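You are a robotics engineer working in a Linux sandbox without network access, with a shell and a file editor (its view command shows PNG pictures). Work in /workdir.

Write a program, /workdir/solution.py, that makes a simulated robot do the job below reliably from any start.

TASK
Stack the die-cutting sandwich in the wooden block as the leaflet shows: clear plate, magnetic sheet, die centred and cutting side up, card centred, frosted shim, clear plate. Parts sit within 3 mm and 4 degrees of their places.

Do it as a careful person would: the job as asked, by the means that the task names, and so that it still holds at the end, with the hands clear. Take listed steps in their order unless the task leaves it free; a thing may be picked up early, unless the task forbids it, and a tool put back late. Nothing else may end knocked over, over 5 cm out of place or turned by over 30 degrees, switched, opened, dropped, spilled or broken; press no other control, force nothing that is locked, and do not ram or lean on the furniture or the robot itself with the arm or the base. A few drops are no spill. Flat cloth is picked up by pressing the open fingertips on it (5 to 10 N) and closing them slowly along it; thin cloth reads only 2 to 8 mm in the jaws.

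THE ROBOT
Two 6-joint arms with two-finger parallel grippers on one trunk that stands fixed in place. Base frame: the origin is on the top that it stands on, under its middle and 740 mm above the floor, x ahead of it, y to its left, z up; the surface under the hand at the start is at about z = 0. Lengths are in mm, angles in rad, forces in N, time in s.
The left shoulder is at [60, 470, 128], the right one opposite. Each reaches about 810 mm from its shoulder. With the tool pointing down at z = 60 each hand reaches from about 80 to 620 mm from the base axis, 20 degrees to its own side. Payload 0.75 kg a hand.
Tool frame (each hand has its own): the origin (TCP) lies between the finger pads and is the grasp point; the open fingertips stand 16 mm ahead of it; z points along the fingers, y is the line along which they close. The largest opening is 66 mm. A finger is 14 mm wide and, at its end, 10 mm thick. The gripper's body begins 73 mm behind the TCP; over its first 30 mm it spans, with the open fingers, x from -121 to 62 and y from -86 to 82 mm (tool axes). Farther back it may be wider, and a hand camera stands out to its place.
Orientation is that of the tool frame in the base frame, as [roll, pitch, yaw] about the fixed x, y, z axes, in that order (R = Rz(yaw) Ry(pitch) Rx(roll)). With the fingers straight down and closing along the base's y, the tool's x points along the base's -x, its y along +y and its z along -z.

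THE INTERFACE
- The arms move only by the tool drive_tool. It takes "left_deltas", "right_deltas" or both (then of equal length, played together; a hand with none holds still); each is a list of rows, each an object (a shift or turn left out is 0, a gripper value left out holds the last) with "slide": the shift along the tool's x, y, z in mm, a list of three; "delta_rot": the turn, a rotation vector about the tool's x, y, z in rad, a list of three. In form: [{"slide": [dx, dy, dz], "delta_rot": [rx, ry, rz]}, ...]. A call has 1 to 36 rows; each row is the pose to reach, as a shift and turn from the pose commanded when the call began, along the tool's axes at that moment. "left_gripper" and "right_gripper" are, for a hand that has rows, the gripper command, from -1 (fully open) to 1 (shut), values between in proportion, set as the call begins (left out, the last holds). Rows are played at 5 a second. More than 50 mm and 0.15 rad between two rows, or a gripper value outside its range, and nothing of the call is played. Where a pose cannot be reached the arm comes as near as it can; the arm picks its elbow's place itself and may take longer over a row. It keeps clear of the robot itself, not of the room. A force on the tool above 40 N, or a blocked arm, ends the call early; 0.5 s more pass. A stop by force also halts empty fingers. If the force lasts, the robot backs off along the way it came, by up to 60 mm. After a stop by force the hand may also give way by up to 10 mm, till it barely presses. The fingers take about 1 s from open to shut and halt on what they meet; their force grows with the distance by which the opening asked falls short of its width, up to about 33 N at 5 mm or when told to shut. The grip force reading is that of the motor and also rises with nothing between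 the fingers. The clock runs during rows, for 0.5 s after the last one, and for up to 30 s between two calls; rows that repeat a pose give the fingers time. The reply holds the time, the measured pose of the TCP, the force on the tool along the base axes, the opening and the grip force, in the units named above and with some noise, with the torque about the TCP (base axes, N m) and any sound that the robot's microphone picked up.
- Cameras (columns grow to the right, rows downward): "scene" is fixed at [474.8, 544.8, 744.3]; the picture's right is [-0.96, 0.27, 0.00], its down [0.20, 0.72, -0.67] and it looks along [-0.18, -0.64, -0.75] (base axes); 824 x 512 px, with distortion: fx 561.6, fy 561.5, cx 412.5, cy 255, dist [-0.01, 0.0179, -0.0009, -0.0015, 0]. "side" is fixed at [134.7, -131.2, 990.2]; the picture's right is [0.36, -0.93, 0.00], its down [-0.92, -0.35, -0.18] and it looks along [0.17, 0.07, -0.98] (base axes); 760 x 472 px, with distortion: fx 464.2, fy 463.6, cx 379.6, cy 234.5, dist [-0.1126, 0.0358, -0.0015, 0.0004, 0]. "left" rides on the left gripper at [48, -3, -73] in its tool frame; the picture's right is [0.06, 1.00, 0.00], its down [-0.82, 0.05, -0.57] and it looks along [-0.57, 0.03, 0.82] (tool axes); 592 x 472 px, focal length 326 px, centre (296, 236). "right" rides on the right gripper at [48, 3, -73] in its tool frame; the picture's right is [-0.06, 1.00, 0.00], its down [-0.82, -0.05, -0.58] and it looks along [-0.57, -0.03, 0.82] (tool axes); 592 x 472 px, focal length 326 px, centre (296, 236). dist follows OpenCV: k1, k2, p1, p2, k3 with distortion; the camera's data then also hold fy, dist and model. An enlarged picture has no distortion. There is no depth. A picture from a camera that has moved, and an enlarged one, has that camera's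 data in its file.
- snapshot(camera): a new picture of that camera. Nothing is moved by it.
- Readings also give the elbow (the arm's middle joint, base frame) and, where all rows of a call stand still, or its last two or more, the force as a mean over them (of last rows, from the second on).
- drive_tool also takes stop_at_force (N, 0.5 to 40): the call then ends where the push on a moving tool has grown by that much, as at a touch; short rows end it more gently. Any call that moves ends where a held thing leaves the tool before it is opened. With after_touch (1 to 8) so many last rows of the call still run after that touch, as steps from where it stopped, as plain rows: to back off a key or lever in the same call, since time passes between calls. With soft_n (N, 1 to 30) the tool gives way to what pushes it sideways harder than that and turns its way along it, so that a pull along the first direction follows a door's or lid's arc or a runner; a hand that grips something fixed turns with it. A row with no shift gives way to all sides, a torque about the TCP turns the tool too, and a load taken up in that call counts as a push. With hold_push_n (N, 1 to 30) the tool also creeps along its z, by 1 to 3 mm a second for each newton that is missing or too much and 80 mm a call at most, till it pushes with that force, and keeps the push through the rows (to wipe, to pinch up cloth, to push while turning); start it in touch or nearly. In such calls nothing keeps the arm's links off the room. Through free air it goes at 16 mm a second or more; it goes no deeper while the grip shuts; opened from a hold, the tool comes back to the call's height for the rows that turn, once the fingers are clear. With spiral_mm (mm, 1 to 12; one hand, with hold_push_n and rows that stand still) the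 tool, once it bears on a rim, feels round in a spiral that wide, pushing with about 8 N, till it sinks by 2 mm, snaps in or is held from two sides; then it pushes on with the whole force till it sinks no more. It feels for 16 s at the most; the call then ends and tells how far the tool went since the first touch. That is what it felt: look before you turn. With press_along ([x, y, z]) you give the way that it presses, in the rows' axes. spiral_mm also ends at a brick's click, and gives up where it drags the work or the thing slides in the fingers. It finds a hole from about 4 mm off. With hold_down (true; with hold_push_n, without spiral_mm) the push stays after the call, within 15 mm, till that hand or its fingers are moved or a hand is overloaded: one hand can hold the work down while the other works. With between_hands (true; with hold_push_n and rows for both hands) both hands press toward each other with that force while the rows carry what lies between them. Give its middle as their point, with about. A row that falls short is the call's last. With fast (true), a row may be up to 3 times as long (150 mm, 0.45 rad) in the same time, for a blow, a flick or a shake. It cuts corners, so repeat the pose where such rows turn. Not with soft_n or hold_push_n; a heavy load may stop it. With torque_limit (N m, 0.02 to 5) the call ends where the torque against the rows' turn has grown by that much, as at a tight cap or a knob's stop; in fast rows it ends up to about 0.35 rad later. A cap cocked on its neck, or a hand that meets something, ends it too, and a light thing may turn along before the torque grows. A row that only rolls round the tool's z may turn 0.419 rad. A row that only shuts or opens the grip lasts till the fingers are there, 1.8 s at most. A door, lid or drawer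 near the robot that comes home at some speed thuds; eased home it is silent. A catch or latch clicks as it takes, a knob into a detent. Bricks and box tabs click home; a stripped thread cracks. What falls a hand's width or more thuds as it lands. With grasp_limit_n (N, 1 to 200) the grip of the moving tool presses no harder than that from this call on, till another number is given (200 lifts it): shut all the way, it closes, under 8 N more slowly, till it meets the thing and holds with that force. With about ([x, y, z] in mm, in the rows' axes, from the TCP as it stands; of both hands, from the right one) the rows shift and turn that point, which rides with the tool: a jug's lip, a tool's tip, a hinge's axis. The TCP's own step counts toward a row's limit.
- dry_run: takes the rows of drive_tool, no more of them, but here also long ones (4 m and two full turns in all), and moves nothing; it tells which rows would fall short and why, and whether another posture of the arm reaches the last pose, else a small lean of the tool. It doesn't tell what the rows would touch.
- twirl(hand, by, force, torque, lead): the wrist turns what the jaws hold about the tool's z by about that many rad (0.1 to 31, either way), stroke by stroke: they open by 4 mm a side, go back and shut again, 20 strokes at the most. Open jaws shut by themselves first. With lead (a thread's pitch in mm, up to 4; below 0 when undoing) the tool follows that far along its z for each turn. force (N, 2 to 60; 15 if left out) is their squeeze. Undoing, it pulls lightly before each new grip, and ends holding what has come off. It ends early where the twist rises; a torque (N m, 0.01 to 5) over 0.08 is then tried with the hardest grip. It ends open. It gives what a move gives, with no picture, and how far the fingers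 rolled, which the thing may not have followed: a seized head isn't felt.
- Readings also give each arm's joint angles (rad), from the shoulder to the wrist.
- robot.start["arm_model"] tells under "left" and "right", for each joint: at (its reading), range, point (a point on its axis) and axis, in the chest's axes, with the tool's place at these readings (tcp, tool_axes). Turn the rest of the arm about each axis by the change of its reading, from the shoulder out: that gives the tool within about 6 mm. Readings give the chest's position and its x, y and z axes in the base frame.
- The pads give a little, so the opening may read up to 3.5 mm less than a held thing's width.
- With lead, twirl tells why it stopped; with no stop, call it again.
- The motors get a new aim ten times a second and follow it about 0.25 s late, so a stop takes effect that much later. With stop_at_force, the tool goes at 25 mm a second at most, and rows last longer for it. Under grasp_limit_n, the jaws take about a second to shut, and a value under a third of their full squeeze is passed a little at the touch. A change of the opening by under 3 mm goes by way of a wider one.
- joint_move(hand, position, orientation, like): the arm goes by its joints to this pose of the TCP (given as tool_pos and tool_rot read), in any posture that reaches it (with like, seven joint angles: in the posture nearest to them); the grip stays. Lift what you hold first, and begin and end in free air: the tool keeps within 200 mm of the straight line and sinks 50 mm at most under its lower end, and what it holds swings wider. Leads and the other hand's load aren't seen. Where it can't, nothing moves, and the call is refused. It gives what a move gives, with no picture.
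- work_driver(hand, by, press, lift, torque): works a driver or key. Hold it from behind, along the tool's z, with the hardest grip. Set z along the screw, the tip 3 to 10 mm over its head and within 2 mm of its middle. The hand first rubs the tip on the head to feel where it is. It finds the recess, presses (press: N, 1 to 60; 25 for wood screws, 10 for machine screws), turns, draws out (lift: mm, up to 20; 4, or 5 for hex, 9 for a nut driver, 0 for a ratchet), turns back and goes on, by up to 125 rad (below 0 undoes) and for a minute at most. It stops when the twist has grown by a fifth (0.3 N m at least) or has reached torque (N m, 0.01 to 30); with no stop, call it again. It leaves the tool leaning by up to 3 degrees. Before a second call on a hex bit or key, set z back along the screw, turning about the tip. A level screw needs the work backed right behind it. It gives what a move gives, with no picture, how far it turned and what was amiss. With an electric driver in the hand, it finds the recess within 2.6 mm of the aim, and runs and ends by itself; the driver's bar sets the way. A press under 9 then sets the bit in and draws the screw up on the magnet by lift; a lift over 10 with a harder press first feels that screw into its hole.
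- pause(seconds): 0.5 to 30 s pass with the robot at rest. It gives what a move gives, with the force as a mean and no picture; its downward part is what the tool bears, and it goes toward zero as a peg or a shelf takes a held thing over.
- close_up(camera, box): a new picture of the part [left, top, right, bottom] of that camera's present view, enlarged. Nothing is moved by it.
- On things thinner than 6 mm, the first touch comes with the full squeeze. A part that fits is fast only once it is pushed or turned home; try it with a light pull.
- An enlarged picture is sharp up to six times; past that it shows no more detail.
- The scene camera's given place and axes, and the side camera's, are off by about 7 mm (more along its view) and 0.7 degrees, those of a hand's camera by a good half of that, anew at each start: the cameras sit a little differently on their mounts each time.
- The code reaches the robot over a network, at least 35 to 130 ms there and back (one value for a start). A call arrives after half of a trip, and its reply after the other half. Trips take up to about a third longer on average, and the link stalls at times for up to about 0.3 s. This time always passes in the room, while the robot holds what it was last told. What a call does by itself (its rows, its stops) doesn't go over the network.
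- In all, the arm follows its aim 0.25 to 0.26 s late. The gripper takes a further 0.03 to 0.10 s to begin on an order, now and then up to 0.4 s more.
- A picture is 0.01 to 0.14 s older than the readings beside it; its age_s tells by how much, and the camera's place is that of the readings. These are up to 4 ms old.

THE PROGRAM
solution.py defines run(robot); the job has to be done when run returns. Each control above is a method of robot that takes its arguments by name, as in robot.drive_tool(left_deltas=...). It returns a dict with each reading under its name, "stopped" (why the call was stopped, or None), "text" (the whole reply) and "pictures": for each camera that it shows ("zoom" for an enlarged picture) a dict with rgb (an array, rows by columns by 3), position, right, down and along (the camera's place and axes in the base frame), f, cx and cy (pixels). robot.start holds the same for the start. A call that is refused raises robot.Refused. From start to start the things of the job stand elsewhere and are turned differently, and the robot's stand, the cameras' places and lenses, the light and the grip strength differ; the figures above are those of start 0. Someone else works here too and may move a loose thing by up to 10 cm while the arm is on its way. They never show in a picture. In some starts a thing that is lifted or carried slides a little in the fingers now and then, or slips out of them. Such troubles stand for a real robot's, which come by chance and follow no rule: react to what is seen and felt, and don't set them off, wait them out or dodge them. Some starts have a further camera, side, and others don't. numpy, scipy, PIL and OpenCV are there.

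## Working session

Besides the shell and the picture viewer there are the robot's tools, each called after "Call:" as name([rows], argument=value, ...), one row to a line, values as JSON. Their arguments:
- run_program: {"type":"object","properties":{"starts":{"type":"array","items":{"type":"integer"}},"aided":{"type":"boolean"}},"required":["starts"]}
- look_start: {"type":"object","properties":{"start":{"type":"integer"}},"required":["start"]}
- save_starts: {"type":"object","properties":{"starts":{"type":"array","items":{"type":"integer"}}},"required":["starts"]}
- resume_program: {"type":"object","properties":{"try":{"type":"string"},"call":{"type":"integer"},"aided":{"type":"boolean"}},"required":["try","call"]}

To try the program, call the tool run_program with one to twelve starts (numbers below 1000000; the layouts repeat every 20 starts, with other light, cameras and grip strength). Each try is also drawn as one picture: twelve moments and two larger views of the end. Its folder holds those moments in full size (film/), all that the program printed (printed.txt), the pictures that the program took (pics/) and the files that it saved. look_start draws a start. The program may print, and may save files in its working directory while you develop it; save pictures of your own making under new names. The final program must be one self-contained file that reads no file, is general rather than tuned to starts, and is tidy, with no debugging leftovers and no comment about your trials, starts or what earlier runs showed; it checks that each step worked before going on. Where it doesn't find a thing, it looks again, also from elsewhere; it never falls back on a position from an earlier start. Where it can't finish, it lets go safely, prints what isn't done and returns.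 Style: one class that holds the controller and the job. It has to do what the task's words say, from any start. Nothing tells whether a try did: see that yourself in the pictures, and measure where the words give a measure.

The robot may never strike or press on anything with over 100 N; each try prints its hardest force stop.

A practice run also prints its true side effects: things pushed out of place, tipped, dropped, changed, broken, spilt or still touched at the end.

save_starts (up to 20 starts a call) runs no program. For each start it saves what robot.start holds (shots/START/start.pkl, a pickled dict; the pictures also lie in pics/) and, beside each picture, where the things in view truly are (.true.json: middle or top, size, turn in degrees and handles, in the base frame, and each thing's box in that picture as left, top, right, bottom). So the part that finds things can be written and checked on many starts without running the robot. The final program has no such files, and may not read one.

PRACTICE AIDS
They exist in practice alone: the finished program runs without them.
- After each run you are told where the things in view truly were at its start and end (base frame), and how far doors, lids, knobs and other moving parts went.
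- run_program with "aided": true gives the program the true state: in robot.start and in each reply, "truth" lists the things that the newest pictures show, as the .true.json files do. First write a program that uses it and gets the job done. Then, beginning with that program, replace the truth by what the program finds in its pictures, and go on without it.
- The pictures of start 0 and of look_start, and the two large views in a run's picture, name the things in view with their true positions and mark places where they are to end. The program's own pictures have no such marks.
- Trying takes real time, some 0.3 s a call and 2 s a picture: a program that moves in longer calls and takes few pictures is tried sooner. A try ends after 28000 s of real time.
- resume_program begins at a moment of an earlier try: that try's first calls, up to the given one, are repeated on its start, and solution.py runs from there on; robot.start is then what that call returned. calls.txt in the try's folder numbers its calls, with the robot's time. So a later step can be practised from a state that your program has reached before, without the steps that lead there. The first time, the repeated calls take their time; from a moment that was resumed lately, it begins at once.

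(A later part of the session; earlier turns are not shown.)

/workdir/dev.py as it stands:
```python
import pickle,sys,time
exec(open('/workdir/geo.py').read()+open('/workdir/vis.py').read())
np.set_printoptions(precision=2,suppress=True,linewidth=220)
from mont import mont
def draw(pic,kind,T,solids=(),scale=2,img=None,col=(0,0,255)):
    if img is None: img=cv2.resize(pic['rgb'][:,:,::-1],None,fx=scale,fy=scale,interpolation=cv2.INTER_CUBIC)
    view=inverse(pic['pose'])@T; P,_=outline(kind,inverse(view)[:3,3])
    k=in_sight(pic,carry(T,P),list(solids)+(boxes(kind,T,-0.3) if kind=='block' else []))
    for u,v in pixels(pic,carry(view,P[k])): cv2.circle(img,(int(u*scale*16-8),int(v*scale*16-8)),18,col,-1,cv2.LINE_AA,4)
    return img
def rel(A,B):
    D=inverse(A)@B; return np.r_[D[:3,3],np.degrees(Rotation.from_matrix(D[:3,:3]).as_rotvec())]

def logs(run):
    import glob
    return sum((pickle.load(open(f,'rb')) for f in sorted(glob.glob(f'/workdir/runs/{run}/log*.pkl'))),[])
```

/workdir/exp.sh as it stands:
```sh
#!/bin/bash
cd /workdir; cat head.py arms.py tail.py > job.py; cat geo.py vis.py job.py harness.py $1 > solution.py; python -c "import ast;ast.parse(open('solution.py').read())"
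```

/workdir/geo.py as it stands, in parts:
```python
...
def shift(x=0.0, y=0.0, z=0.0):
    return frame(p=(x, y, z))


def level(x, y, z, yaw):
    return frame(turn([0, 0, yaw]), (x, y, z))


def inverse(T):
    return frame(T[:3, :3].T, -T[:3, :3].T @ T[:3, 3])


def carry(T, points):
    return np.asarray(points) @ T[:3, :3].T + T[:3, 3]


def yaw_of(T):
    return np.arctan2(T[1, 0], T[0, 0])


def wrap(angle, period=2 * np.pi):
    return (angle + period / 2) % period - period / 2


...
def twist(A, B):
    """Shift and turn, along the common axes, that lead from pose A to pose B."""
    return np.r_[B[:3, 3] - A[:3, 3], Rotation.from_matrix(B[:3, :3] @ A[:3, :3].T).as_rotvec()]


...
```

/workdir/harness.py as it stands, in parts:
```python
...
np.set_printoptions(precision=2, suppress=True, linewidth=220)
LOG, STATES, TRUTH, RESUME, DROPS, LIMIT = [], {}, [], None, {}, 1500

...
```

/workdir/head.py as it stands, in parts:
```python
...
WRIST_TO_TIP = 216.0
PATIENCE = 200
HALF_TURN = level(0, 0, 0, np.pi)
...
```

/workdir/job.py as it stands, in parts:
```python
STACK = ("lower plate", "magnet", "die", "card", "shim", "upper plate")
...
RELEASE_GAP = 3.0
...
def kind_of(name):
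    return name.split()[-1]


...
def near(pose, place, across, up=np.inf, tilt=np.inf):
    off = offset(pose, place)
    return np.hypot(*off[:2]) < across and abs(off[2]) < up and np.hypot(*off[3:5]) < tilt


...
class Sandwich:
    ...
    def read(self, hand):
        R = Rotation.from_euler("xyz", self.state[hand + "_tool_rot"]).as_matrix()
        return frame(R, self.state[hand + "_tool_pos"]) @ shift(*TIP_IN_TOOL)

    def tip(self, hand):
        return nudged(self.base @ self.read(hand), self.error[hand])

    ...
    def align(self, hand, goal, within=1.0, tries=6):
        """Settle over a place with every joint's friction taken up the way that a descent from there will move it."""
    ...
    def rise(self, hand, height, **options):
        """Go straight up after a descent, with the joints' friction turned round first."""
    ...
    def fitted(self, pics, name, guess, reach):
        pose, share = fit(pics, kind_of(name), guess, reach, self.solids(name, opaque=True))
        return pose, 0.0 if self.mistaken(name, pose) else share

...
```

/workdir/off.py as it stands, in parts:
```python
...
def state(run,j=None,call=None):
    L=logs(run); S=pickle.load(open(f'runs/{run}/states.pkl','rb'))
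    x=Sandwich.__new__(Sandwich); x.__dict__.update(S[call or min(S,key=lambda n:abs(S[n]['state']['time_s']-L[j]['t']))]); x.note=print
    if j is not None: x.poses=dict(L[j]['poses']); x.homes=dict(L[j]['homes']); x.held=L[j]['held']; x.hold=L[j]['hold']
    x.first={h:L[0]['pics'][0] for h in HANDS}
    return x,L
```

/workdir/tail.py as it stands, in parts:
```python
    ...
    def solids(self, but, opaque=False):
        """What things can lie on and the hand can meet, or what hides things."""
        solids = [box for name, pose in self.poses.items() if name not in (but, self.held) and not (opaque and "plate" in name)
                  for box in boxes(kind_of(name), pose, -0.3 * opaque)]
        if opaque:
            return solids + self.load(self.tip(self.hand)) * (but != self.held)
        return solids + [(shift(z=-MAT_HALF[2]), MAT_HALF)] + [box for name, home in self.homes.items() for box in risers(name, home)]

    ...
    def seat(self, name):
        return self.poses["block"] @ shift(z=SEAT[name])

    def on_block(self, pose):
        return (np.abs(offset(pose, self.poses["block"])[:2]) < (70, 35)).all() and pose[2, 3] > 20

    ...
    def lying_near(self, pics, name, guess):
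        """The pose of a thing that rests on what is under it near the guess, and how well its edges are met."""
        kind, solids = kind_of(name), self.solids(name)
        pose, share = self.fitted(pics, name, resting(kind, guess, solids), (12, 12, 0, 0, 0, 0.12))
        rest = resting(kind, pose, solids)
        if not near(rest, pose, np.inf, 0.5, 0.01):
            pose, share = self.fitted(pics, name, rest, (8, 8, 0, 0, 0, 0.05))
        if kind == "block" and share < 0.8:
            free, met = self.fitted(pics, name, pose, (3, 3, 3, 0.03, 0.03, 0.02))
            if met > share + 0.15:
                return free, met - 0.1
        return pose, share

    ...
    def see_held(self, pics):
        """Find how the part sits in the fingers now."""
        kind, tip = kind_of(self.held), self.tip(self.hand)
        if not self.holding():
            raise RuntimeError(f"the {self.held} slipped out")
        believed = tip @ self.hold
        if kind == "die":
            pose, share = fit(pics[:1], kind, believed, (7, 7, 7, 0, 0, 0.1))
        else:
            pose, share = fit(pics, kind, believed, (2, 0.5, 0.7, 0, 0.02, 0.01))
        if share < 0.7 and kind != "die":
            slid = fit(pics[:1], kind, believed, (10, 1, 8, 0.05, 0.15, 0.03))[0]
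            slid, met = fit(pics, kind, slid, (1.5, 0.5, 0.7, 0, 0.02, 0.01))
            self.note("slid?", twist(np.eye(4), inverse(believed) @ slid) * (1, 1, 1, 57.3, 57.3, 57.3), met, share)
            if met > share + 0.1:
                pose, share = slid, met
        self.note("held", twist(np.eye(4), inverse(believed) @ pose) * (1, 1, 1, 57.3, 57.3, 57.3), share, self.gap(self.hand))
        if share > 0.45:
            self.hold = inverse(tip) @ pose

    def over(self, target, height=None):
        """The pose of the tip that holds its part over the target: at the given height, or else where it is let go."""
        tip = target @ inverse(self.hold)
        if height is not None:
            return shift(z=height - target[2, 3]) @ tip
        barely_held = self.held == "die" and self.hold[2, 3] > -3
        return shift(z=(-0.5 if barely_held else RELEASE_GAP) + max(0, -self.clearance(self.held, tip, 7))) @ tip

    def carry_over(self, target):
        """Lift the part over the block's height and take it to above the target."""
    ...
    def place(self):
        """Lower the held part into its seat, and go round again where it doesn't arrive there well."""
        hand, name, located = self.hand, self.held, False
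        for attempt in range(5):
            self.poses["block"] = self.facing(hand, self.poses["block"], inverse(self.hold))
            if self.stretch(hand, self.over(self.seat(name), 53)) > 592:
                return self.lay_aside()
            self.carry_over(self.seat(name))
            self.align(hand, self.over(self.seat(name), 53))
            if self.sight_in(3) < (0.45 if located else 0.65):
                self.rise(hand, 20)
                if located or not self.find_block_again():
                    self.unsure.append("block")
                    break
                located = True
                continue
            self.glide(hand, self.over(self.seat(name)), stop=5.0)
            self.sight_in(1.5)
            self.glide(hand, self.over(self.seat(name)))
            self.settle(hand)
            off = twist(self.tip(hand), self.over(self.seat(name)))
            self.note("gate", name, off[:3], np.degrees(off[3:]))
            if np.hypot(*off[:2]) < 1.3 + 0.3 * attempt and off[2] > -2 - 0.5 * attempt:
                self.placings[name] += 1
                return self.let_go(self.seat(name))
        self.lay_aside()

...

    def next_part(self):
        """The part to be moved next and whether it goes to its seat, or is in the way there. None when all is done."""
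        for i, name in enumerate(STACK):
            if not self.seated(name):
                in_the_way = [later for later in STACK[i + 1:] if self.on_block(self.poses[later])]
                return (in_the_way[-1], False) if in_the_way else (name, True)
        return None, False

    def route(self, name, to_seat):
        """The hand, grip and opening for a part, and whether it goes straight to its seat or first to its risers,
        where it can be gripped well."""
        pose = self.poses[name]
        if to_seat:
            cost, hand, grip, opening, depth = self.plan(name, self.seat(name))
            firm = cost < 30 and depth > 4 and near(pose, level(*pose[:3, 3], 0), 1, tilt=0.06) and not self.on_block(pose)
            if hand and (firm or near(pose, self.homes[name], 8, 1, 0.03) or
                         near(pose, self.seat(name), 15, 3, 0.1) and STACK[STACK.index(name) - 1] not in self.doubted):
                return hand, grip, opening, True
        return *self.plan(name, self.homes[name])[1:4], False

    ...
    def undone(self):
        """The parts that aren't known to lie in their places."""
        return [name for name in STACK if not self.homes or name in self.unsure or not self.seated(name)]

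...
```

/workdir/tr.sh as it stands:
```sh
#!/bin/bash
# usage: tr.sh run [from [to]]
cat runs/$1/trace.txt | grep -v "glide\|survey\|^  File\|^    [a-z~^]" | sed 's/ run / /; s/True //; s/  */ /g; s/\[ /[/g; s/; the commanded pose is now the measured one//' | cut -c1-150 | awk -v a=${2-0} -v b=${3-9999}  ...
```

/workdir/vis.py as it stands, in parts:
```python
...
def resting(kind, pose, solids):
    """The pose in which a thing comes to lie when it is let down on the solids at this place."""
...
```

```bash
cd /workdir; ./tr.sh 045_start204 0 345 | grep -v "align\|held\|jaws\|rise\|settle" | cut -c1-130 | tail -62
```

```text
180 recognise lower plate [-75.3 -204.45 8. ] [0. 0. 89.51] 0.93
180 plan lower plate 8.95 left [-15.2 0. 1.68] [20. 0.] 180.0 12 7.0
192 look #15 c80 pick hover [-4.07 -8.31 2.81] [-1.85 -2.05 -2.7 ] tip [-75.72 -177.74 67.81] gap 65.7
200 look #16 c84 advance pick [-4.54 -8.32 3.24] [-1.78 -2.18 -2.73] tip [-76.82 -189.76 21.01] gap 65.7
200 hover lower plate [-75.48 -204.7 8. ] 1.0
212 shut lower plate 55.3 [1.38 -0.07 -7.77] 8.0
218 look #17 c96 place carry_over [-7.18 -8.78 1.66] [-1.28 -1. -4.04] tip [-113.64 41.56 52.87] gap 55.3
228 look #18 c102 place sight_in [-7.88 -8.99 1.56] [-1.27 -0.9 -4.26] tip [-110.52 41.02 46.14] gap 55.3
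228 slid? [-0.48 0.85 0.89 -5.18 -0.09 0.13] 0.82 0.65
228 guide block [1.51 0.61 0. 0. 0. -0.01] 0.7
 >> 106 drive_tool plate2 (0.0 0.0) z [46.0, 50.0] yaw 0 tilt 1
 >> 107 drive_tool plate2 (0.0 0.0) z [45.0, 49.0] yaw 0 tilt 0
 >> 108 drive_tool plate2 (0.0 0.0) z [43.0, 47.0] yaw 0 tilt 0
236 look #19 c110 place sight_in [-8.1 -8.95 1.44] [-1.34 -0.87 -4.26] tip [-108.22 40.5 28.21] gap 55.3
236 slid? [-0.78 -0.56 -0.91 4.87 0.18 0.03] 0.81 0.25
236 guide block [-0.78 0.17 0. 0. 0. 0. ] 0.76
 >> 111 drive_tool plate2 (0.0 0.0) z [41.0, 45.0] yaw 0 tilt 0
 >> 112 drive_tool plate (-0.3 0.9) z [39.0, 43.0] yaw 0 tilt 0
 >> 113 drive_tool block (262.0, 98.0, 29.0, -19.0, 1)
 >> 113 drive_tool plate (-1.3 0.6) z [36.0, 41.0] yaw 0 tilt 1
 >> 114 drive_tool plate (-0.9 -0.3) z [36.0, 40.0] yaw 0 tilt 0
242 gate lower plate [0.53 -0.1 1.3 ] [0.06 -0.47 -1.06]
 >> 115 drive_tool block (261.0, 98.0, 29.0, -19.0, 1)
 >> 116 drive_tool plate (0.0 0.0) z [33.0, 38.0] yaw 0 tilt 1
249 look #20 c119 locate view [-4.38 -7.24 -0.31] [-2.08 -1.32 -3.38] tip [-152.24 60.48 93.27] gap 65.8
249 recognise lower plate [-95.16 37.24 26. ] [0. 0. -17.5] 0.78
249 OFFSET lower plate [-0.05 0.95 -0. 0. 0. -0.23] True
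249 plan magnet 22.81 left [-22.8 0. 3.15] [40. 0.] 180.0 12 7.0
260 look #21 c123 locate view [-0.85 -0.02 -0.19] [0.53 -1.19 2.73] tip [52.22 -257.22 75.55] gap 65.9
260 recognise magnet [55.12 -209.8 8. ] [0. 0. -89.97] 0.98
260 plan magnet 23.37 left [-22.8 0. 3.15] [40. 0.] 180.0 12 7.0
273 look #22 c127 pick hover [-2.69 -5.83 2.76] [-1.22 -3.25 -1.73] tip [50.34 -174.92 67.85] gap 65.8
280 look #23 c131 advance pick [-2.48 -5.3 2.3 ] [-1.02 -3.45 -1.51] tip [55.08 -184.72 20.84] gap 65.8
280 hover magnet [55.01 -209.91 8. ] 0.98
289 shut magnet 55.2 [-0.46 -0.05 -7.5 ] 8.0
296 look #24 c140 place carry_over [-11.84 -9.1 0.71] [-0.21 -0.1 -4.56] tip [-125.84 41.9 57.67] gap 55.2
301 look #25 c144 place sight_in [-13.14 -9.29 -0.48] [0.18 0.27 -4.72] tip [-117.94 42.48 47.4 ] gap 55.2
301 guide block [-1.38 1.66 0. 0. 0. -0.02] 0.71
306 look #26 c149 place sight_in [-13.41 -9.32 -0.63] [0.26 0.35 -4.65] tip [-119.22 44.54 39.61] gap 55.2
306 guide block [-0.33 0.23 0. 0. 0. -0. ] 0.43
 >> 152 drive_tool block (262.0, 98.0, 29.0, -19.0, 1)
 >> 152 drive_tool plate (-1.3 0.6) z [33.0, 38.0] yaw 0 tilt 1
 >> 153 drive_tool block (261.0, 98.0, 29.0, -19.0, 1)
 >> 153 drive_tool sheet (-2.5 1.2) z [46.0, 50.0] yaw 0 tilt 1
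 >> 154 drive_tool block (262.0, 98.0, 29.0, -19.0, 1)
312 gate magnet [0.4 0.33 -0.13] [-0.6 -0.55 -0.67]
 >> 155 drive_tool block (262.0, 99.0, 29.0, -18.0, 1)
 >> 155 drive_tool sheet (-2.5 1.3) z [46.0, 50.0] yaw -1 tilt 1
 >> 155 drive_tool plate (-1.0 -0.3) z [33.0, 38.0] yaw 0 tilt 1
 >> 156 drive_tool sheet (-1.3 0.6) z [38.0, 47.0] yaw 0 tilt 3
 >> 156 drive_tool plate (0.0 0.0) z [33.0, 38.0] yaw 0 tilt 1
320 look #27 c159 locate view [-4.37 -7.51 -0.06] [-1.97 -1.35 -3.4 ] tip [-147.25 62.85 101.97] gap 65.9
320 recognise magnet [-97.32 38.21 35.66] [14.68 -2.25 -17.23] 0.17
320 options ([-99, 39, 36, 12], 0.28) ([-99, 41, 46, 25], 0.08) ([-107, 42, 34, 5], -0.1) ([-108, 42, 37, 6], 0.0) ([-114, 44, 34,
320 seek magnet 1 [-99.05 38.57 36.23] [12.23 1.14 -17.07] 0.28
340 look #28 c161 seek view [-3.04 -6.36 -0.52] [-1.55 -1.53 -3.3 ] tip [-86.26 113.17 100.32] gap 65.9
340 options ([-95, 38, 33, 3], 0.77) ([-95, 39, 29, 0], 0.41) ([-107, 42, 33, 3], -0.1) ([-108, 43, 37, 6], 0.0) ([-78, 33, 31, 2]
340 seek magnet 2 [-95.42 38.34 32.87] [0.45 2.77 -16.78] 0.77
340 OFFSET magnet [-1.64 0.13 3.87 0.03 2.8 0.36] False
340 FOUND magnet #27-28 [-95, 38, 33] -17 3 TRUE ([-95, 38, 33], -16, 3)
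340 plan magnet 2.77 left [-7.6 -0. 0.41] [5. -0.04] 180.0 12 3.45
340 plan magnet 28.7 left [-30.38 -0. 3.13] [40. -0.05] 180.0 12 4.51
```

```bash
cd /workdir; ./tr.sh 045_start204 0 181 | grep -v "align\|held\|jaws\|rise\|settle" | cut -c1-140 | tail -42; cat off.py; for r in runs/045*; do echo $r $(grep "recognise block" $r/trace.txt | head -2| sed 's/  */ /g' | cut -d' ' -f4-); done
```

```text
 >> 1 close_up block (262.0, 98.0, 29.0, -20.0, 1)
9 anchor left [5.8 -22.5] [0 0 0]
18 anchor right [0.73 3.04] [0 0 0]
18 plan lower plate 9.2 left [-15.2 0. 2.07] [25. 0.] 180.0 12 7.0
57 look #2 c10 locate view [-4.35 -7.48 -0.27] [-2.02 -1.42 -3.29] tip [-156.17 62.59 100.71] gap 65.9
57 recognise block [-95. 35.97 0. ] [0. 0. -17.67] 0.74
57 plan lower plate 8.5 left [-15.2 0. 2.07] [25. 0.] 180.0 12 7.0
68 look #3 c14 locate view [-1.38 0.25 -0.3 ] [0.84 -1.21 2.73] tip [-77.57 -253.36 74.62] gap 65.9
68 recognise lower plate [-74.7 -209.8 8. ] [0. 0. 90.] 0.72
68 plan lower plate 9.53 left [-15.2 0. 2.07] [25. 0.] 180.0 12 7.0
82 look #4 c18 pick hover [-4.08 -7.86 3.15] [-1.8 -2.31 -2.6 ] tip [-72.74 -188.21 66.04] gap 65.9
90 look #5 c22 advance pick [-4.29 -7.68 3.41] [-1.69 -2.52 -2.51] tip [-74.14 -195.08 24.55] gap 65.9
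90 hover lower plate [-74.89 -208.12 8. ] 0.99
100 shut lower plate 55.0 [-1.05 -0.05 -7.94] 8.0
107 look #6 c33 place carry_over [-8.2 -9.23 1.52] [-1.14 -0.87 -4.19] tip [-114.26 41.9 52.21] gap 55.0
110 look #7 c36 place sight_in [-8.88 -9.11 1.43] [-1.01 -0.69 -4.39] tip [-111.2 41.91 45.85] gap 55.0
110 guide block [0.63 -0.51 0. 0. 0. 0.01] 0.71
 >> 39 drive_tool plate2 (0.3 -0.9) z [46.0, 51.0] yaw 1 tilt 1
 >> 40 drive_tool plate2 (0.3 -0.9) z [44.0, 49.0] yaw 1 tilt 1
 >> 41 drive_tool block (262.0, 97.0, 29.0, -19.0, 1)
 >> 41 drive_tool plate2 (0.0 0.0) z [43.0, 48.0] yaw 0 tilt 1
 >> 43 snapshot plate2 (0.0 0.0) z [42.0, 47.0] yaw 0 tilt 1
118 look #8 c44 place sight_in [-9.38 -9.26 1.4 ] [-1.08 -0.65 -4.38] tip [-111.32 40.62 28.61] gap 55.0
118 guide block [-0.45 -0.45 0. 0. 0. 0. ] 0.56
 >> 45 drive_tool plate (0.0 0.0) z [39.0, 44.0] yaw 0 tilt 1
 >> 46 drive_tool plate (-0.9 -0.3) z [38.0, 42.0] yaw 0 tilt 1
 >> 47 drive_tool plate (-0.9 -0.3) z [37.0, 42.0] yaw 0 tilt 1
 >> 48 drive_tool plate (-1.3 0.6) z [37.0, 41.0] yaw 0 tilt 1
124 gate lower plate [-0.04 -1.38 0.53] [-0.58 -0.35 0.58]
 >> 49 drive_tool block (261.0, 98.0, 29.0, -19.0, 1)
127 look #9 c51 place carry_over [-8.59 -9.19 1.48] [-1.06 -0.77 -4.35] tip [-113.12 45.18 54.96] gap 55.0
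130 look #10 c54 place sight_in [-9.05 -9.42 1.54] [-1.04 -0.65 -4.41] tip [-113.11 40.05 46.09] gap 55.0
130 guide block [0.09 0.38 0. 0. 0. -0. ] 0.6
135 look #11 c57 find_block_again view [-4.28 -7.44 -0.2 ] [-2.13 -1.35 -3.35] tip [-151.18 58.1 98.4 ] gap 55.0
135 block again [9.48 -2.61 0. 0. 0. 3.14] 0.44
145 look #12 c59 lay_aside carry_over [-4.39 -7.92 3.27] [-1.74 -2.35 -2.59] tip [-79.08 -188.11 66.55] gap 55.0
169 look #13 c72 locate view [-4.48 -7.45 -0.67] [-2.09 -1.37 -3.25] tip [-153.87 52.93 93.39] gap 65.7
169 recognise block [-95.52 35.98 0. ] [0. 0. -17.46] 0.74
180 look #14 c76 locate view [-1.31 0.49 -0.33] [0.8 -1.11 2.83] tip [-76.5 -256.41 73.82] gap 65.9
180 recognise lower plate [-75.3 -204.45 8. ] [0. 0. 89.51] 0.93
180 plan lower plate 8.95 left [-15.2 0. 1.68] [20. 0.] 180.0 12 7.0
from dev import *
exec(open('head.py').read()+open('arms.py').read()+open('tail.py').read())
def state(run,j=None,call=None):
    L=logs(run); S=pickle.load(open(f'runs/{run}/states.pkl','rb'))
    x=Sandwich.__new__(Sandwich); x.__dict__.update(S[call or min(S,key=lambda n:abs(S[n]['state']['time_s']-L[j]['t']))]); x.note=print
    if j is not None: x.poses=dict(L[j]['poses']); x.homes=dict(L[j]['homes']); x.held=L[j]['held']; x.hold=L[j]['hold']
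    x.first={h:L[0]['pics'][0] for h in HANDS}
    return x,L
runs/045_start200 [-66.89 -17.87 0. ] [ 0. 0. -13.7] 0.87 [-66.85 -17.83 0. ] [ 0. 0. -13.7] 0.86
runs/045_start204 [-95. 35.97 0. ] [ 0. 0. -17.67] 0.74 [-95.52 35.98 0. ] [ 0. 0. -17.46] 0.74
runs/045_start212 [-44.83 0.29 0. ] [ 0. 0. 89.99] 0.86
runs/045_start221 [-76.94 17.13 0. ] [ 0. 0. -21.07] 0.86
runs/045_start227 [-37.75 20.28 0. ] [ 0. 0. 80.88] 0.85
runs/045_start228 [-69.83 14.27 0. ] [ 0. 0. 57.49] 0.91
runs/045_start233 [-73.93 18.06 0. ] [ 0. 0. -40.15] 0.88 [-75.41 14.59 0. ] [ 0. 0. -39.66] 0.85
runs/045_start239 [-124.85 -7.61 0. ] [ 0. 0. 75.95] 0.87
```

```bash
cd /workdir; cat > t40.py <<'P'
from off import *
import glob
for run in sys.argv[1:]:
    x,L=state(run,2)
    for j,l in enumerate(L):
        if 'view' not in l['who'] or np.linalg.norm(twist(l['tip'],l['poses']['block'])[:2])>90 or l['held']: continue
        if j>int(sys.argv[0] and 30): break
        x.poses=dict(l['poses']); x.held=None; x.hand=l['hand']
        b=l['board']; W=inverse(level(*b['centre'][:2],9,wrap(np.radians(b['yaw']),np.pi/2)))
        t=[t for t in l['things'] if 'block' in t['name']][0]
        g=level(*l['poses']['block'][:2,3],0,yaw_of(l['poses']['block']))
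        p,s=x.fitted(l['pics'][:1],'block',g,(6,6,0,0,0,0.05))
        f,m=x.fitted(l['pics'][:1],'block',p,(3,3,3,0.03,0.03,0.02))
        print(run[4:],j,'flat',p[:2,3],'%.2f'%s,'free',f[:3,3],np.degrees(f[:2,2]),'%.2f'%m,'bed',carry(f,(0,0,26))[:3],'true',carry(W,t['centre']),t['foot_top_z'],t['tilt'])
P
python t40.py 045_start204 036_start204 045_start200 045_start233 045_start239 2>&1 | cut -c1-190
```

```text
Traceback (most recent call last):
  File "/workdir/t40.py", line 6, in <module>
    if 'view' not in l['who'] or np.linalg.norm(twist(l['tip'],l['poses']['block'])[:2])>90 or l['held']: continue
                                                               ~~~~~~~~~~^^^^^^^^^
KeyError: 'block'
```

```bash
cd /workdir; sed -i "s/if 'view' not in l\['who'\] or/if not l['who'].endswith(' view') or/" t40.py; python t40.py 045_start204 045_start200 045_start233 045_start239 2>&1 | cut -c1-190
```

```text
start204 2 flat [-94.99  35.96] 0.74 free [-93.76  36.1   -1.44] [-1.06  0.09] 0.87 bed [-94.24  36.14  24.55] true [-94.3   35.73  20.  ] [6.0, 53.0] 1
start204 13 flat [-95.53  36.  ] 0.74 free [-94.35  36.18  -1.62] [-1.08  0.27] 0.82 bed [-94.84  36.31  24.38] true [-95.3  35.7  20. ] [6.0, 53.0] 1
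start204 20 flat [-95.43  36.32] 0.73 free [-94.28  36.48  -1.47] [-1.07  0.19] 0.86 bed [-94.77  36.57  24.53] true [-95.3  35.7  20. ] [6.0, 53.0] 1
start204 27 flat [-94.84  37.29] 0.73 free [-93.95  37.41  -1.15] [-0.83  0.08] 0.89 bed [-94.33  37.44  24.85] true [-94.34  36.73  20.  ] [6.0, 53.0] 1
start204 28 flat [-93.9   37.75] 0.72 free [-93.8   37.27  -1.12] [-0.77  0.19] 0.91 bed [-94.15  37.36  24.88] true [-94.34  36.73  20.  ] [6.0, 53.0] 1
start200 2 flat [-66.89 -17.88] 0.87 free [-66.87 -17.79  -0.04] [-0.02 -0.14] 0.87 bed [-66.87 -17.86  25.96] true [-67.32 -17.83  22.  ] [9.0, 52.0] 0
start200 10 flat [-66.84 -17.83] 0.87 free [-66.87 -17.93  -0.08] [0.07 0.17] 0.87 bed [-66.84 -17.85  25.92] true [-67.32 -17.83  22.  ] [9.0, 52.0] 0
start200 18 flat [-66.83 -17.84] 0.89 free [-66.87 -17.95  -0.14] [0.07 0.2 ] 0.89 bed [-66.84 -17.86  25.86] true [-67.32 -17.83  22.  ] [9.0, 52.0] 0
start200 28 flat [-67.04 -18.72] 0.83 free [-67.04 -18.84   0.02] [0.02 0.2 ] 0.84 bed [-67.03 -18.74  26.02] true [-67.34 -18.83  22.  ] [9.0, 52.0] 0
start233 2 flat [-73.93  18.06] 0.88 free [-74.15  18.12   0.38] [ 0.13 -0.03] 0.86 bed [-74.08  18.11  26.38] true [-74.32  18.33  22.  ] [9.0, 52.0] 0
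start233 13 flat [-74.6   14.72] 0.68 free [-74.81  15.    -0.22] [-0.27  0.09] 0.76 bed [-74.93  15.04  25.78] true [-76.    15.14  22.  ] [9.0, 52.0] 0
start233 23 flat [-74.93  14.4 ] 0.76 free [-75.13  14.67  -0.28] [-0.29  0.05] 0.78 bed [-75.27  14.7   25.72] true [-75.89  14.14  22.  ] [9.0, 52.0] 0
start239 2 flat [-127.54  -18.19] 0.33 free [-127.18  -17.17   -0.83] [-0.26  0.77] 0.38 bed [-127.3   -16.82   25.17] true [-125.   -8.   22.] [9.0, 52.0] 0
start239 9 flat [-125.     -7.96] 0.70 free [-124.84   -7.61   -0.28] [-0.08  0.21] 0.81 bed [-124.88   -7.52   25.72] true [-125.   -8.   22.] [9.0, 52.0] 0
start239 19 flat [-124.98   -7.94] 0.76 free [-124.89   -7.61   -0.34] [0.03 0.18] 0.85 bed [-124.87   -7.53   25.66] true [-125.   -8.   22.] [9.0, 52.0] 0
start239 26 flat [-124.92   -8.04] 0.86 free [-124.58   -8.19   -0.4 ] [-0.53  0.15] 0.93 bed [-124.82   -8.13   25.6 ] true [-125.   -8.   22.] [9.0, 52.0] 0
```

```bash
cd /workdir; grep -H "slid?" runs/03[0-6]*/trace.txt runs/045*/trace.txt | sed 's/runs.//; s/.trace.txt//; s/[][]/ /g' | awk '{ if ($9 > $10+0.1) print }' | sed 's/  */ /g' | head -50
```

```text
031_start2:318 slid? 2.83 0.02 -0.29 0.22 -0.74 0.06 0.56 0.44
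031_start2:354 slid? 2.18 0.03 -0.34 0.05 -1.08 -0.1 0.62 0.44
033_start11:310 slid? -1.05 0.05 -0.12 -0.67 0.27 -0.06 0.5 0.28
033_start12:64 slid? 2.28 0.15 -4.26 -2.22 3.04 -0.36 0.99 0.0
033_start12:69 slid? -2.18 -0.4 0.2 2.96 0.01 0.04 0.83 0.43
033_start12:437 slid? 0.13 -0.01 -5.9 0.52 -1.76 0.15 1.0 0.44
033_start17:1048 slid? -0.39 -0.47 2.05 4.2 -1.49 -0.17 0.97 0.3
033_start17:1680 slid? -3.19 0.22 1.33 0.08 -0.88 0.03 0.82 0.66
033_start17:2184 slid? -1.67 -0.26 0.27 1.7 -0.21 -0.3 0.77 0.57
033_start17:2324 slid? -0.37 -0.09 -0.16 2.68 0.95 -0.43 0.73 0.6
033_start17:2408 slid? 1.16 0.09 0.96 1.42 1.68 -0.56 0.7 0.47
033_start17:3554 slid? -1.78 0.17 0.77 -2.61 0.17 -0.01 0.85 0.53
033_start17:4901 slid? -1.72 0.14 0.75 -2.27 0.26 0. 0.91 0.6
033_start17:5314 slid? -1.15 0.13 0.53 -2.28 0.41 0.14 0.88 0.6
033_start17:5509 slid? -2.39 0.15 1.06 -2.23 0.19 0.1 0.87 0.57
033_start19:101 slid? -0.32 -0.02 -3.75 0.22 2.19 0.31 0.98 0.07
033_start8:194 slid? -0.59 -0.22 0.06 1.15 -0.15 0.04 0.97 0.67
033_start8:286 slid? 0.24 0.07 -2.93 0.28 -0.02 0.4 1.0 0.27
036_start200:443 slid? 0.09 0.4 2.81 -0.25 5.4 -1.1 1.0 0.14
036_start200:646 slid? 2.14 -0.41 -8.22 -2.57 -1.49 0.26 0.9 0.22
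036_start200:723 slid? 1.97 -0.55 -1.38 -0.68 -0.16 -0.02 0.76 0.65
036_start200:818 slid? 2.17 -0.2 -2.86 1.8 -2.56 1.28 1.0 0.62
036_start204:142 slid? 7.62 -0.51 4.86 -4.61 -3.01 0.69 0.57 0.09
036_start204:156 slid? 3.4 -0.8 3.29 -5.59 -2.05 0.06 0.37 0.17
036_start209:265 slid? -1.4 0.08 0.82 4.19 0.07 -0.3 1.0 0.35
036_start209:268 slid? 0.2 -0.22 -2.41 -1.1 -3.2 0.09 1.0 0.0
036_start209:325 slid? 0.2 0.11 -4.68 -0.05 -1.26 -0.37 1.0 0.27
036_start212:1038 slid? 0.48 0.18 -0.06 -1.19 0.16 -0.01 1.0 0.55
036_start216:130 slid? 1.12 -0.21 -3.9 0.75 1.08 -0.06 0.93 0.0
036_start216:427 slid? -1.06 0.02 -5.58 -0.54 -1.8 0.23 0.98 0.18
045_start200:516 slid? -0.17 0.33 0.35 -1.76 0.43 -0.3 1.0 0.69
045_start204:228 slid? -0.48 0.85 0.89 -5.18 -0.09 0.13 0.82 0.65
045_start204:236 slid? -0.78 -0.56 -0.91 4.87 0.18 0.03 0.81 0.25
045_start212:75 slid? -0.85 -0.16 -6.54 0.74 3.64 -0.04 0.81 0.0
045_start239:333 slid? -0.29 -0.31 0.09 1.32 -0.3 -0.18 0.78 0.58
```

```bash
cd /workdir; cat > rep.py <<'P'
class F:
    def __init__(s,p): s.p=p; s.t=open(p).read()
    def __call__(s,a,b,n=1):
        assert s.t.count(a)==n,(a,s.t.count(a)); s.t=s.t.replace(a,b); open(s.p,'w').write(s.t)
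    def between(s,a,b,new):
        i=s.t.index(a); j=s.t.index(b,i); s.t=s.t[:i]+new+s.t[j:]; open(s.p,'w').write(s.t)
P
python - <<'P'
from rep import F
r=F('tail.py')
r('''        barely_held = self.held == "die" and self.hold[2, 3] > -3
        return shift(z=(-0.5 if barely_held else RELEASE_GAP) + max''','''        return shift(z=(-0.5 if self.held == "die" else RELEASE_GAP) + max''')
r('''            self.carry_over(self.seat(name))
            self.align(hand, self.over(self.seat(name), 53))
''','''            hop = name in ("die", "card") and near(self.tip(hand) @ self.hold, self.seat(name), 10, 12)
            self.rise(hand, 16) if hop else self.carry_over(self.seat(name))
            self.align(hand, self.over(self.seat(name), 47 if hop else 53))
''')
r('''        kind, solids = kind_of(name), self.solids(name)
        pose, share = self.fitted(pics, name, resting(kind, guess, solids), (12''','''        kind, solids = kind_of(name), [(middle, half) for middle, half in self.solids(name) if middle[2, 3] - half[2] < guess[2, 3] + 0.5]
        pose, share = self.fitted(pics, name, resting(kind, guess, solids), (12''')
r('''            if met > share + 0.15:
                return free, met - 0.1''','''            if met > share + 0.06:
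                return free, met - 0.06''')
r('''            if met > share + 0.1:
                pose, share = slid, met''','''            if met > share + 0.25:
                pose, share = slid, met''')
r.between('    def next_part(self):','    def route(','''    def next_part(self):
        """The part to be moved next, and whether it goes to its seat or is in the way there."""
        name = self.undone()[0]
        in_the_way = [later for later in STACK[STACK.index(name) + 1:] if self.on_block(self.poses[later])]
        return (in_the_way[-1], False) if in_the_way else (name, True)

''')
P
./exp.sh drop.py; cat drop.py
```

```text
_plain = run
def run(robot):
    import random
    r = random.Random(int(robot.start['left_tool_pos'][0] * 10))
    for name in STACK:
        DROPS[name] = [round(r.uniform(0.0, 1.0), 2)]
    _plain(robot)
```

```bash
cd /workdir; sed -i 's/None, {}, 1500/None, {}, 2400/' harness.py; sed -i 's/^PATIENCE = 200/PATIENCE = 260/' head.py; ./exp.sh drop.py
```

```text
(no output)
```

Call:
run_program(starts=[302,305,310,313,318], aided=true)

```text
start 302: the program ran to its end; ended at 2401 s after 593 calls; force stops 0; side effects: narrow card is still touched; picture: runs/046_start302/film.png
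truly, at the start (base frame, mm): lay-up block middle [181.0, -30.0, 31.0], turned 87.0 degrees; narrow cutting plate middle [140.0, 190.0, 19.0], turned -89.0 degrees; narrow magnetic sheet middle [274.0, -229.0, 18.0], turned -89.0 degrees; snowflake die middle [292.0, 41.0, 18.0], turned -89.0 degrees; card panel middle [292.0, -64.0, 18.0], turned -89.0 degrees; narrow frosted shim middle [270.0, 191.0, 18.0], turned -89.0 degrees; narrow cutting plate middle [144.0, -230.0, 19.0], turned -89.0 degrees
truly, at the end (base frame, mm): lay-up block middle [170.0, -29.0, 31.0], turned 81.0 degrees; narrow cutting plate middle [140.0, 190.0, 19.0], turned -89.0 degrees; narrow magnetic sheet middle [169.0, -29.0, 39.0], turned -99.0 degrees; snowflake die middle [170.0, -29.0, 40.0], turned -98.0 degrees; card panel middle [213.0, -37.0, 26.0], turned -99.0 degrees; narrow frosted shim middle [270.0, 191.0, 18.0], turned -89.0 degrees; narrow cutting plate middle [170.0, -29.0, 37.0], turned -99.0 degrees; green project board middle [217.0, -20.0, 9.0], turned -89.0 degrees; sandwich leaflet middle [492.0, -1.0, 133.0], turned -91.0 degrees
   ~~~~~~~~~~~~~~~~~~~~~^^^^^^^^^^^^^^^^^^^^^^^^^^^^^^^^^^^^^^^
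  File "solution.py", line 1475, in call
    raise KeyboardInterrupt
KeyboardInterrupt

start 305: the program ran to its end; ended at 1681 s after 703 calls; force stops 0; side effects: none; picture: runs/046_start305/film.png
truly, at the start (base frame, mm): lay-up block middle [202.0, 20.0, 31.0], turned -174.0 degrees; narrow cutting plate middle [197.0, 284.0, 19.0], turned -91.0 degrees; narrow magnetic sheet middle [322.0, -137.0, 18.0], turned -91.0 degrees; snowflake die middle [345.0, 132.0, 18.0], turned -91.0 degrees; card panel middle [344.0, 27.0, 18.0], turned -91.0 degrees; narrow frosted shim middle [327.0, 283.0, 18.0], turned -91.0 degrees; narrow cutting plate middle [192.0, -136.0, 19.0], turned -91.0 degrees; green project board middle [270.0, 73.0, 9.0], turned -91.0 degrees; sandwich leaflet middle [537.0, 70.0, 133.0], turned -90.0 degrees
truly, at the end (base frame, mm): lay-up block middle [202.0, 26.0, 31.0], turned -174.0 degrees; narrow cutting plate middle [202.0, 26.0, 45.0], turned 7.0 degrees; narrow magnetic sheet middle [202.0, 27.0, 39.0], turned -174.0 degrees; snowflake die middle [202.0, 28.0, 40.0], turned -174.0 degrees; card panel middle [201.0, 26.0, 42.0], turned 6.0 degrees; narrow frosted shim middle [201.0, 26.0, 43.0], turned 7.0 degrees; narrow cutting plate middle [202.0, 27.0, 37.0], turned -174.0 degrees
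TROUBLE the left arm was stopped: stopped in row 10 (left hand): the held thing left the tool; the commanded pose is now the measured one
not done: []

start 310: the program ran to its end; ended at 2406 s after 664 calls; force stops 0; side effects: none; picture: runs/046_start310/film.png
truly, at the start (base frame, mm): lay-up block middle [225.0, 70.0, 31.0], turned -90.0 degrees; narrow cutting plate middle [195.0, 280.0, 19.0], turned -90.0 degrees; narrow magnetic sheet middle [325.0, -140.0, 18.0], turned -90.0 degrees; snowflake die middle [345.0, 130.0, 18.0], turned -90.0 degrees; card panel middle [345.0, 25.0, 18.0], turned -90.0 degrees; narrow frosted shim middle [325.0, 280.0, 18.0], turned -90.0 degrees; narrow cutting plate middle [195.0, -140.0, 19.0], turned -90.0 degrees; green project board middle [270.0, 70.0, 9.0], turned -90.0 degrees; sandwich leaflet middle [544.0, 53.0, 133.0], turned -89.0 degrees
truly, at the end (base frame, mm): lay-up block middle [163.0, 91.0, 31.0], turned -95.0 degrees; narrow cutting plate middle [195.0, 280.0, 19.0], turned -90.0 degrees; narrow magnetic sheet middle [163.0, 91.0, 39.0], turned -95.0 degrees; snowflake die middle [275.0, -84.0, 10.0], turned 141.0 degrees; card panel middle [211.0, 86.0, 24.0], turned -94.0 degrees; narrow frosted shim middle [325.0, 280.0, 18.0], turned -90.0 degrees; narrow cutting plate middle [162.0, 90.0, 37.0], turned -95.0 degrees; green project board middle [270.0, 70.0, 9.0], turned -90.0 degrees; sandwich leaflet middle [544.0, 53.0, 133.0], turned -89.0 degrees
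d)["pictures"][hand]
          ~~~~~~~~~~~~~~~~~~~^^^^^^^^^^^^^
  File "solution.py", line 1475, in call
    raise KeyboardInterrupt
KeyboardInterrupt

start 313: the program ran to its end; ended at 2417 s after 966 calls; force stops 1, the hardest at 40 N; side effects: none; picture: runs/046_start313/film.png
truly, at the start (base frame, mm): lay-up block middle [263.0, 64.0, 31.0], turned 134.0 degrees; narrow cutting plate middle [282.0, 255.0, 19.0], turned -96.0 degrees; narrow magnetic sheet middle [368.0, -176.0, 18.0], turned -96.0 degrees; snowflake die middle [415.0, 90.0, 18.0], turned -96.0 degrees; card panel middle [405.0, -14.0, 18.0], turned -96.0 degrees; narrow frosted shim middle [411.0, 242.0, 18.0], turned -96.0 degrees; narrow cutting plate middle [238.0, -163.0, 19.0], turned -96.0 degrees; green project board middle [335.0, 38.0, 9.0], turned -96.0 degrees; sandwich leaflet middle [634.0, 22.0, 133.0], turned -89.0 degrees
truly, at the end (base frame, mm): lay-up block middle [261.0, 64.0, 31.0], turned 134.0 degrees; narrow cutting plate middle [368.0, 352.0, 9.0], turned -13.0 degrees; narrow magnetic sheet middle [260.0, 64.0, 39.0], turned 134.0 degrees; snowflake die middle [261.0, 65.0, 40.0], turned 14.0 degrees; card panel middle [259.0, 65.0, 42.0], turned -46.0 degrees; narrow frosted shim middle [261.0, 64.0, 43.0], turned -46.0 degrees; narrow cutting plate middle [261.0, 64.0, 37.0], turned -46.0 degrees; green project board middle [335.0, 38.0, 9.0], turned -96.0 degrees; sandwich leaflet middle [634.0, 22.0, 133.0], turned -89.0 degrees
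d)["pictures"][hand]
          ~~~~~~~~~~~~~~~~~~~^^^^^^^^^^^^^
  File "solution.py", line 1475, in call
    raise KeyboardInterrupt
KeyboardInterrupt

start 318: the program ran to its end; ended at 2403 s after 679 calls; force stops 0; side effects: none; picture: runs/046_start318/film.png
truly, at the start (base frame, mm): lay-up block middle [225.0, 70.0, 31.0], turned -90.0 degrees; narrow cutting plate middle [195.0, 280.0, 19.0], turned -90.0 degrees; narrow magnetic sheet middle [325.0, -140.0, 18.0], turned -90.0 degrees; snowflake die middle [345.0, 130.0, 18.0], turned -90.0 degrees; card panel middle [345.0, 25.0, 18.0], turned -90.0 degrees; narrow frosted shim middle [325.0, 280.0, 18.0], turned -90.0 degrees; narrow cutting plate middle [195.0, -140.0, 19.0], turned -90.0 degrees; green project board middle [270.0, 70.0, 9.0], turned -90.0 degrees; sandwich leaflet middle [541.0, 96.0, 133.0], turned -91.0 degrees
truly, at the end (base frame, mm): lay-up block middle [222.0, 69.0, 31.0], turned -92.0 degrees; narrow cutting plate middle [195.0, 280.0, 19.0], turned -90.0 degrees; narrow magnetic sheet middle [221.0, 69.0, 39.0], turned -92.0 degrees; snowflake die middle [221.0, 71.0, 40.0], turned -92.0 degrees; card panel middle [265.0, 66.0, 26.0], turned -92.0 degrees; narrow frosted shim middle [325.0, 280.0, 18.0], turned -90.0 degrees; narrow cutting plate middle [222.0, 69.0, 37.0], turned -92.0 degrees; green project board middle [270.0, 70.0, 9.0], turned -90.0 degrees; sandwich leaflet middle [541.0, 96.0, 133.0], turned -91.0 degrees
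d)["pictures"][hand]
          ~~~~~~~~~~~~~~~~~~~^^^^^^^^^^^^^
  File "solution.py", line 1475, in call
    raise KeyboardInterrupt
KeyboardInterrupt
```

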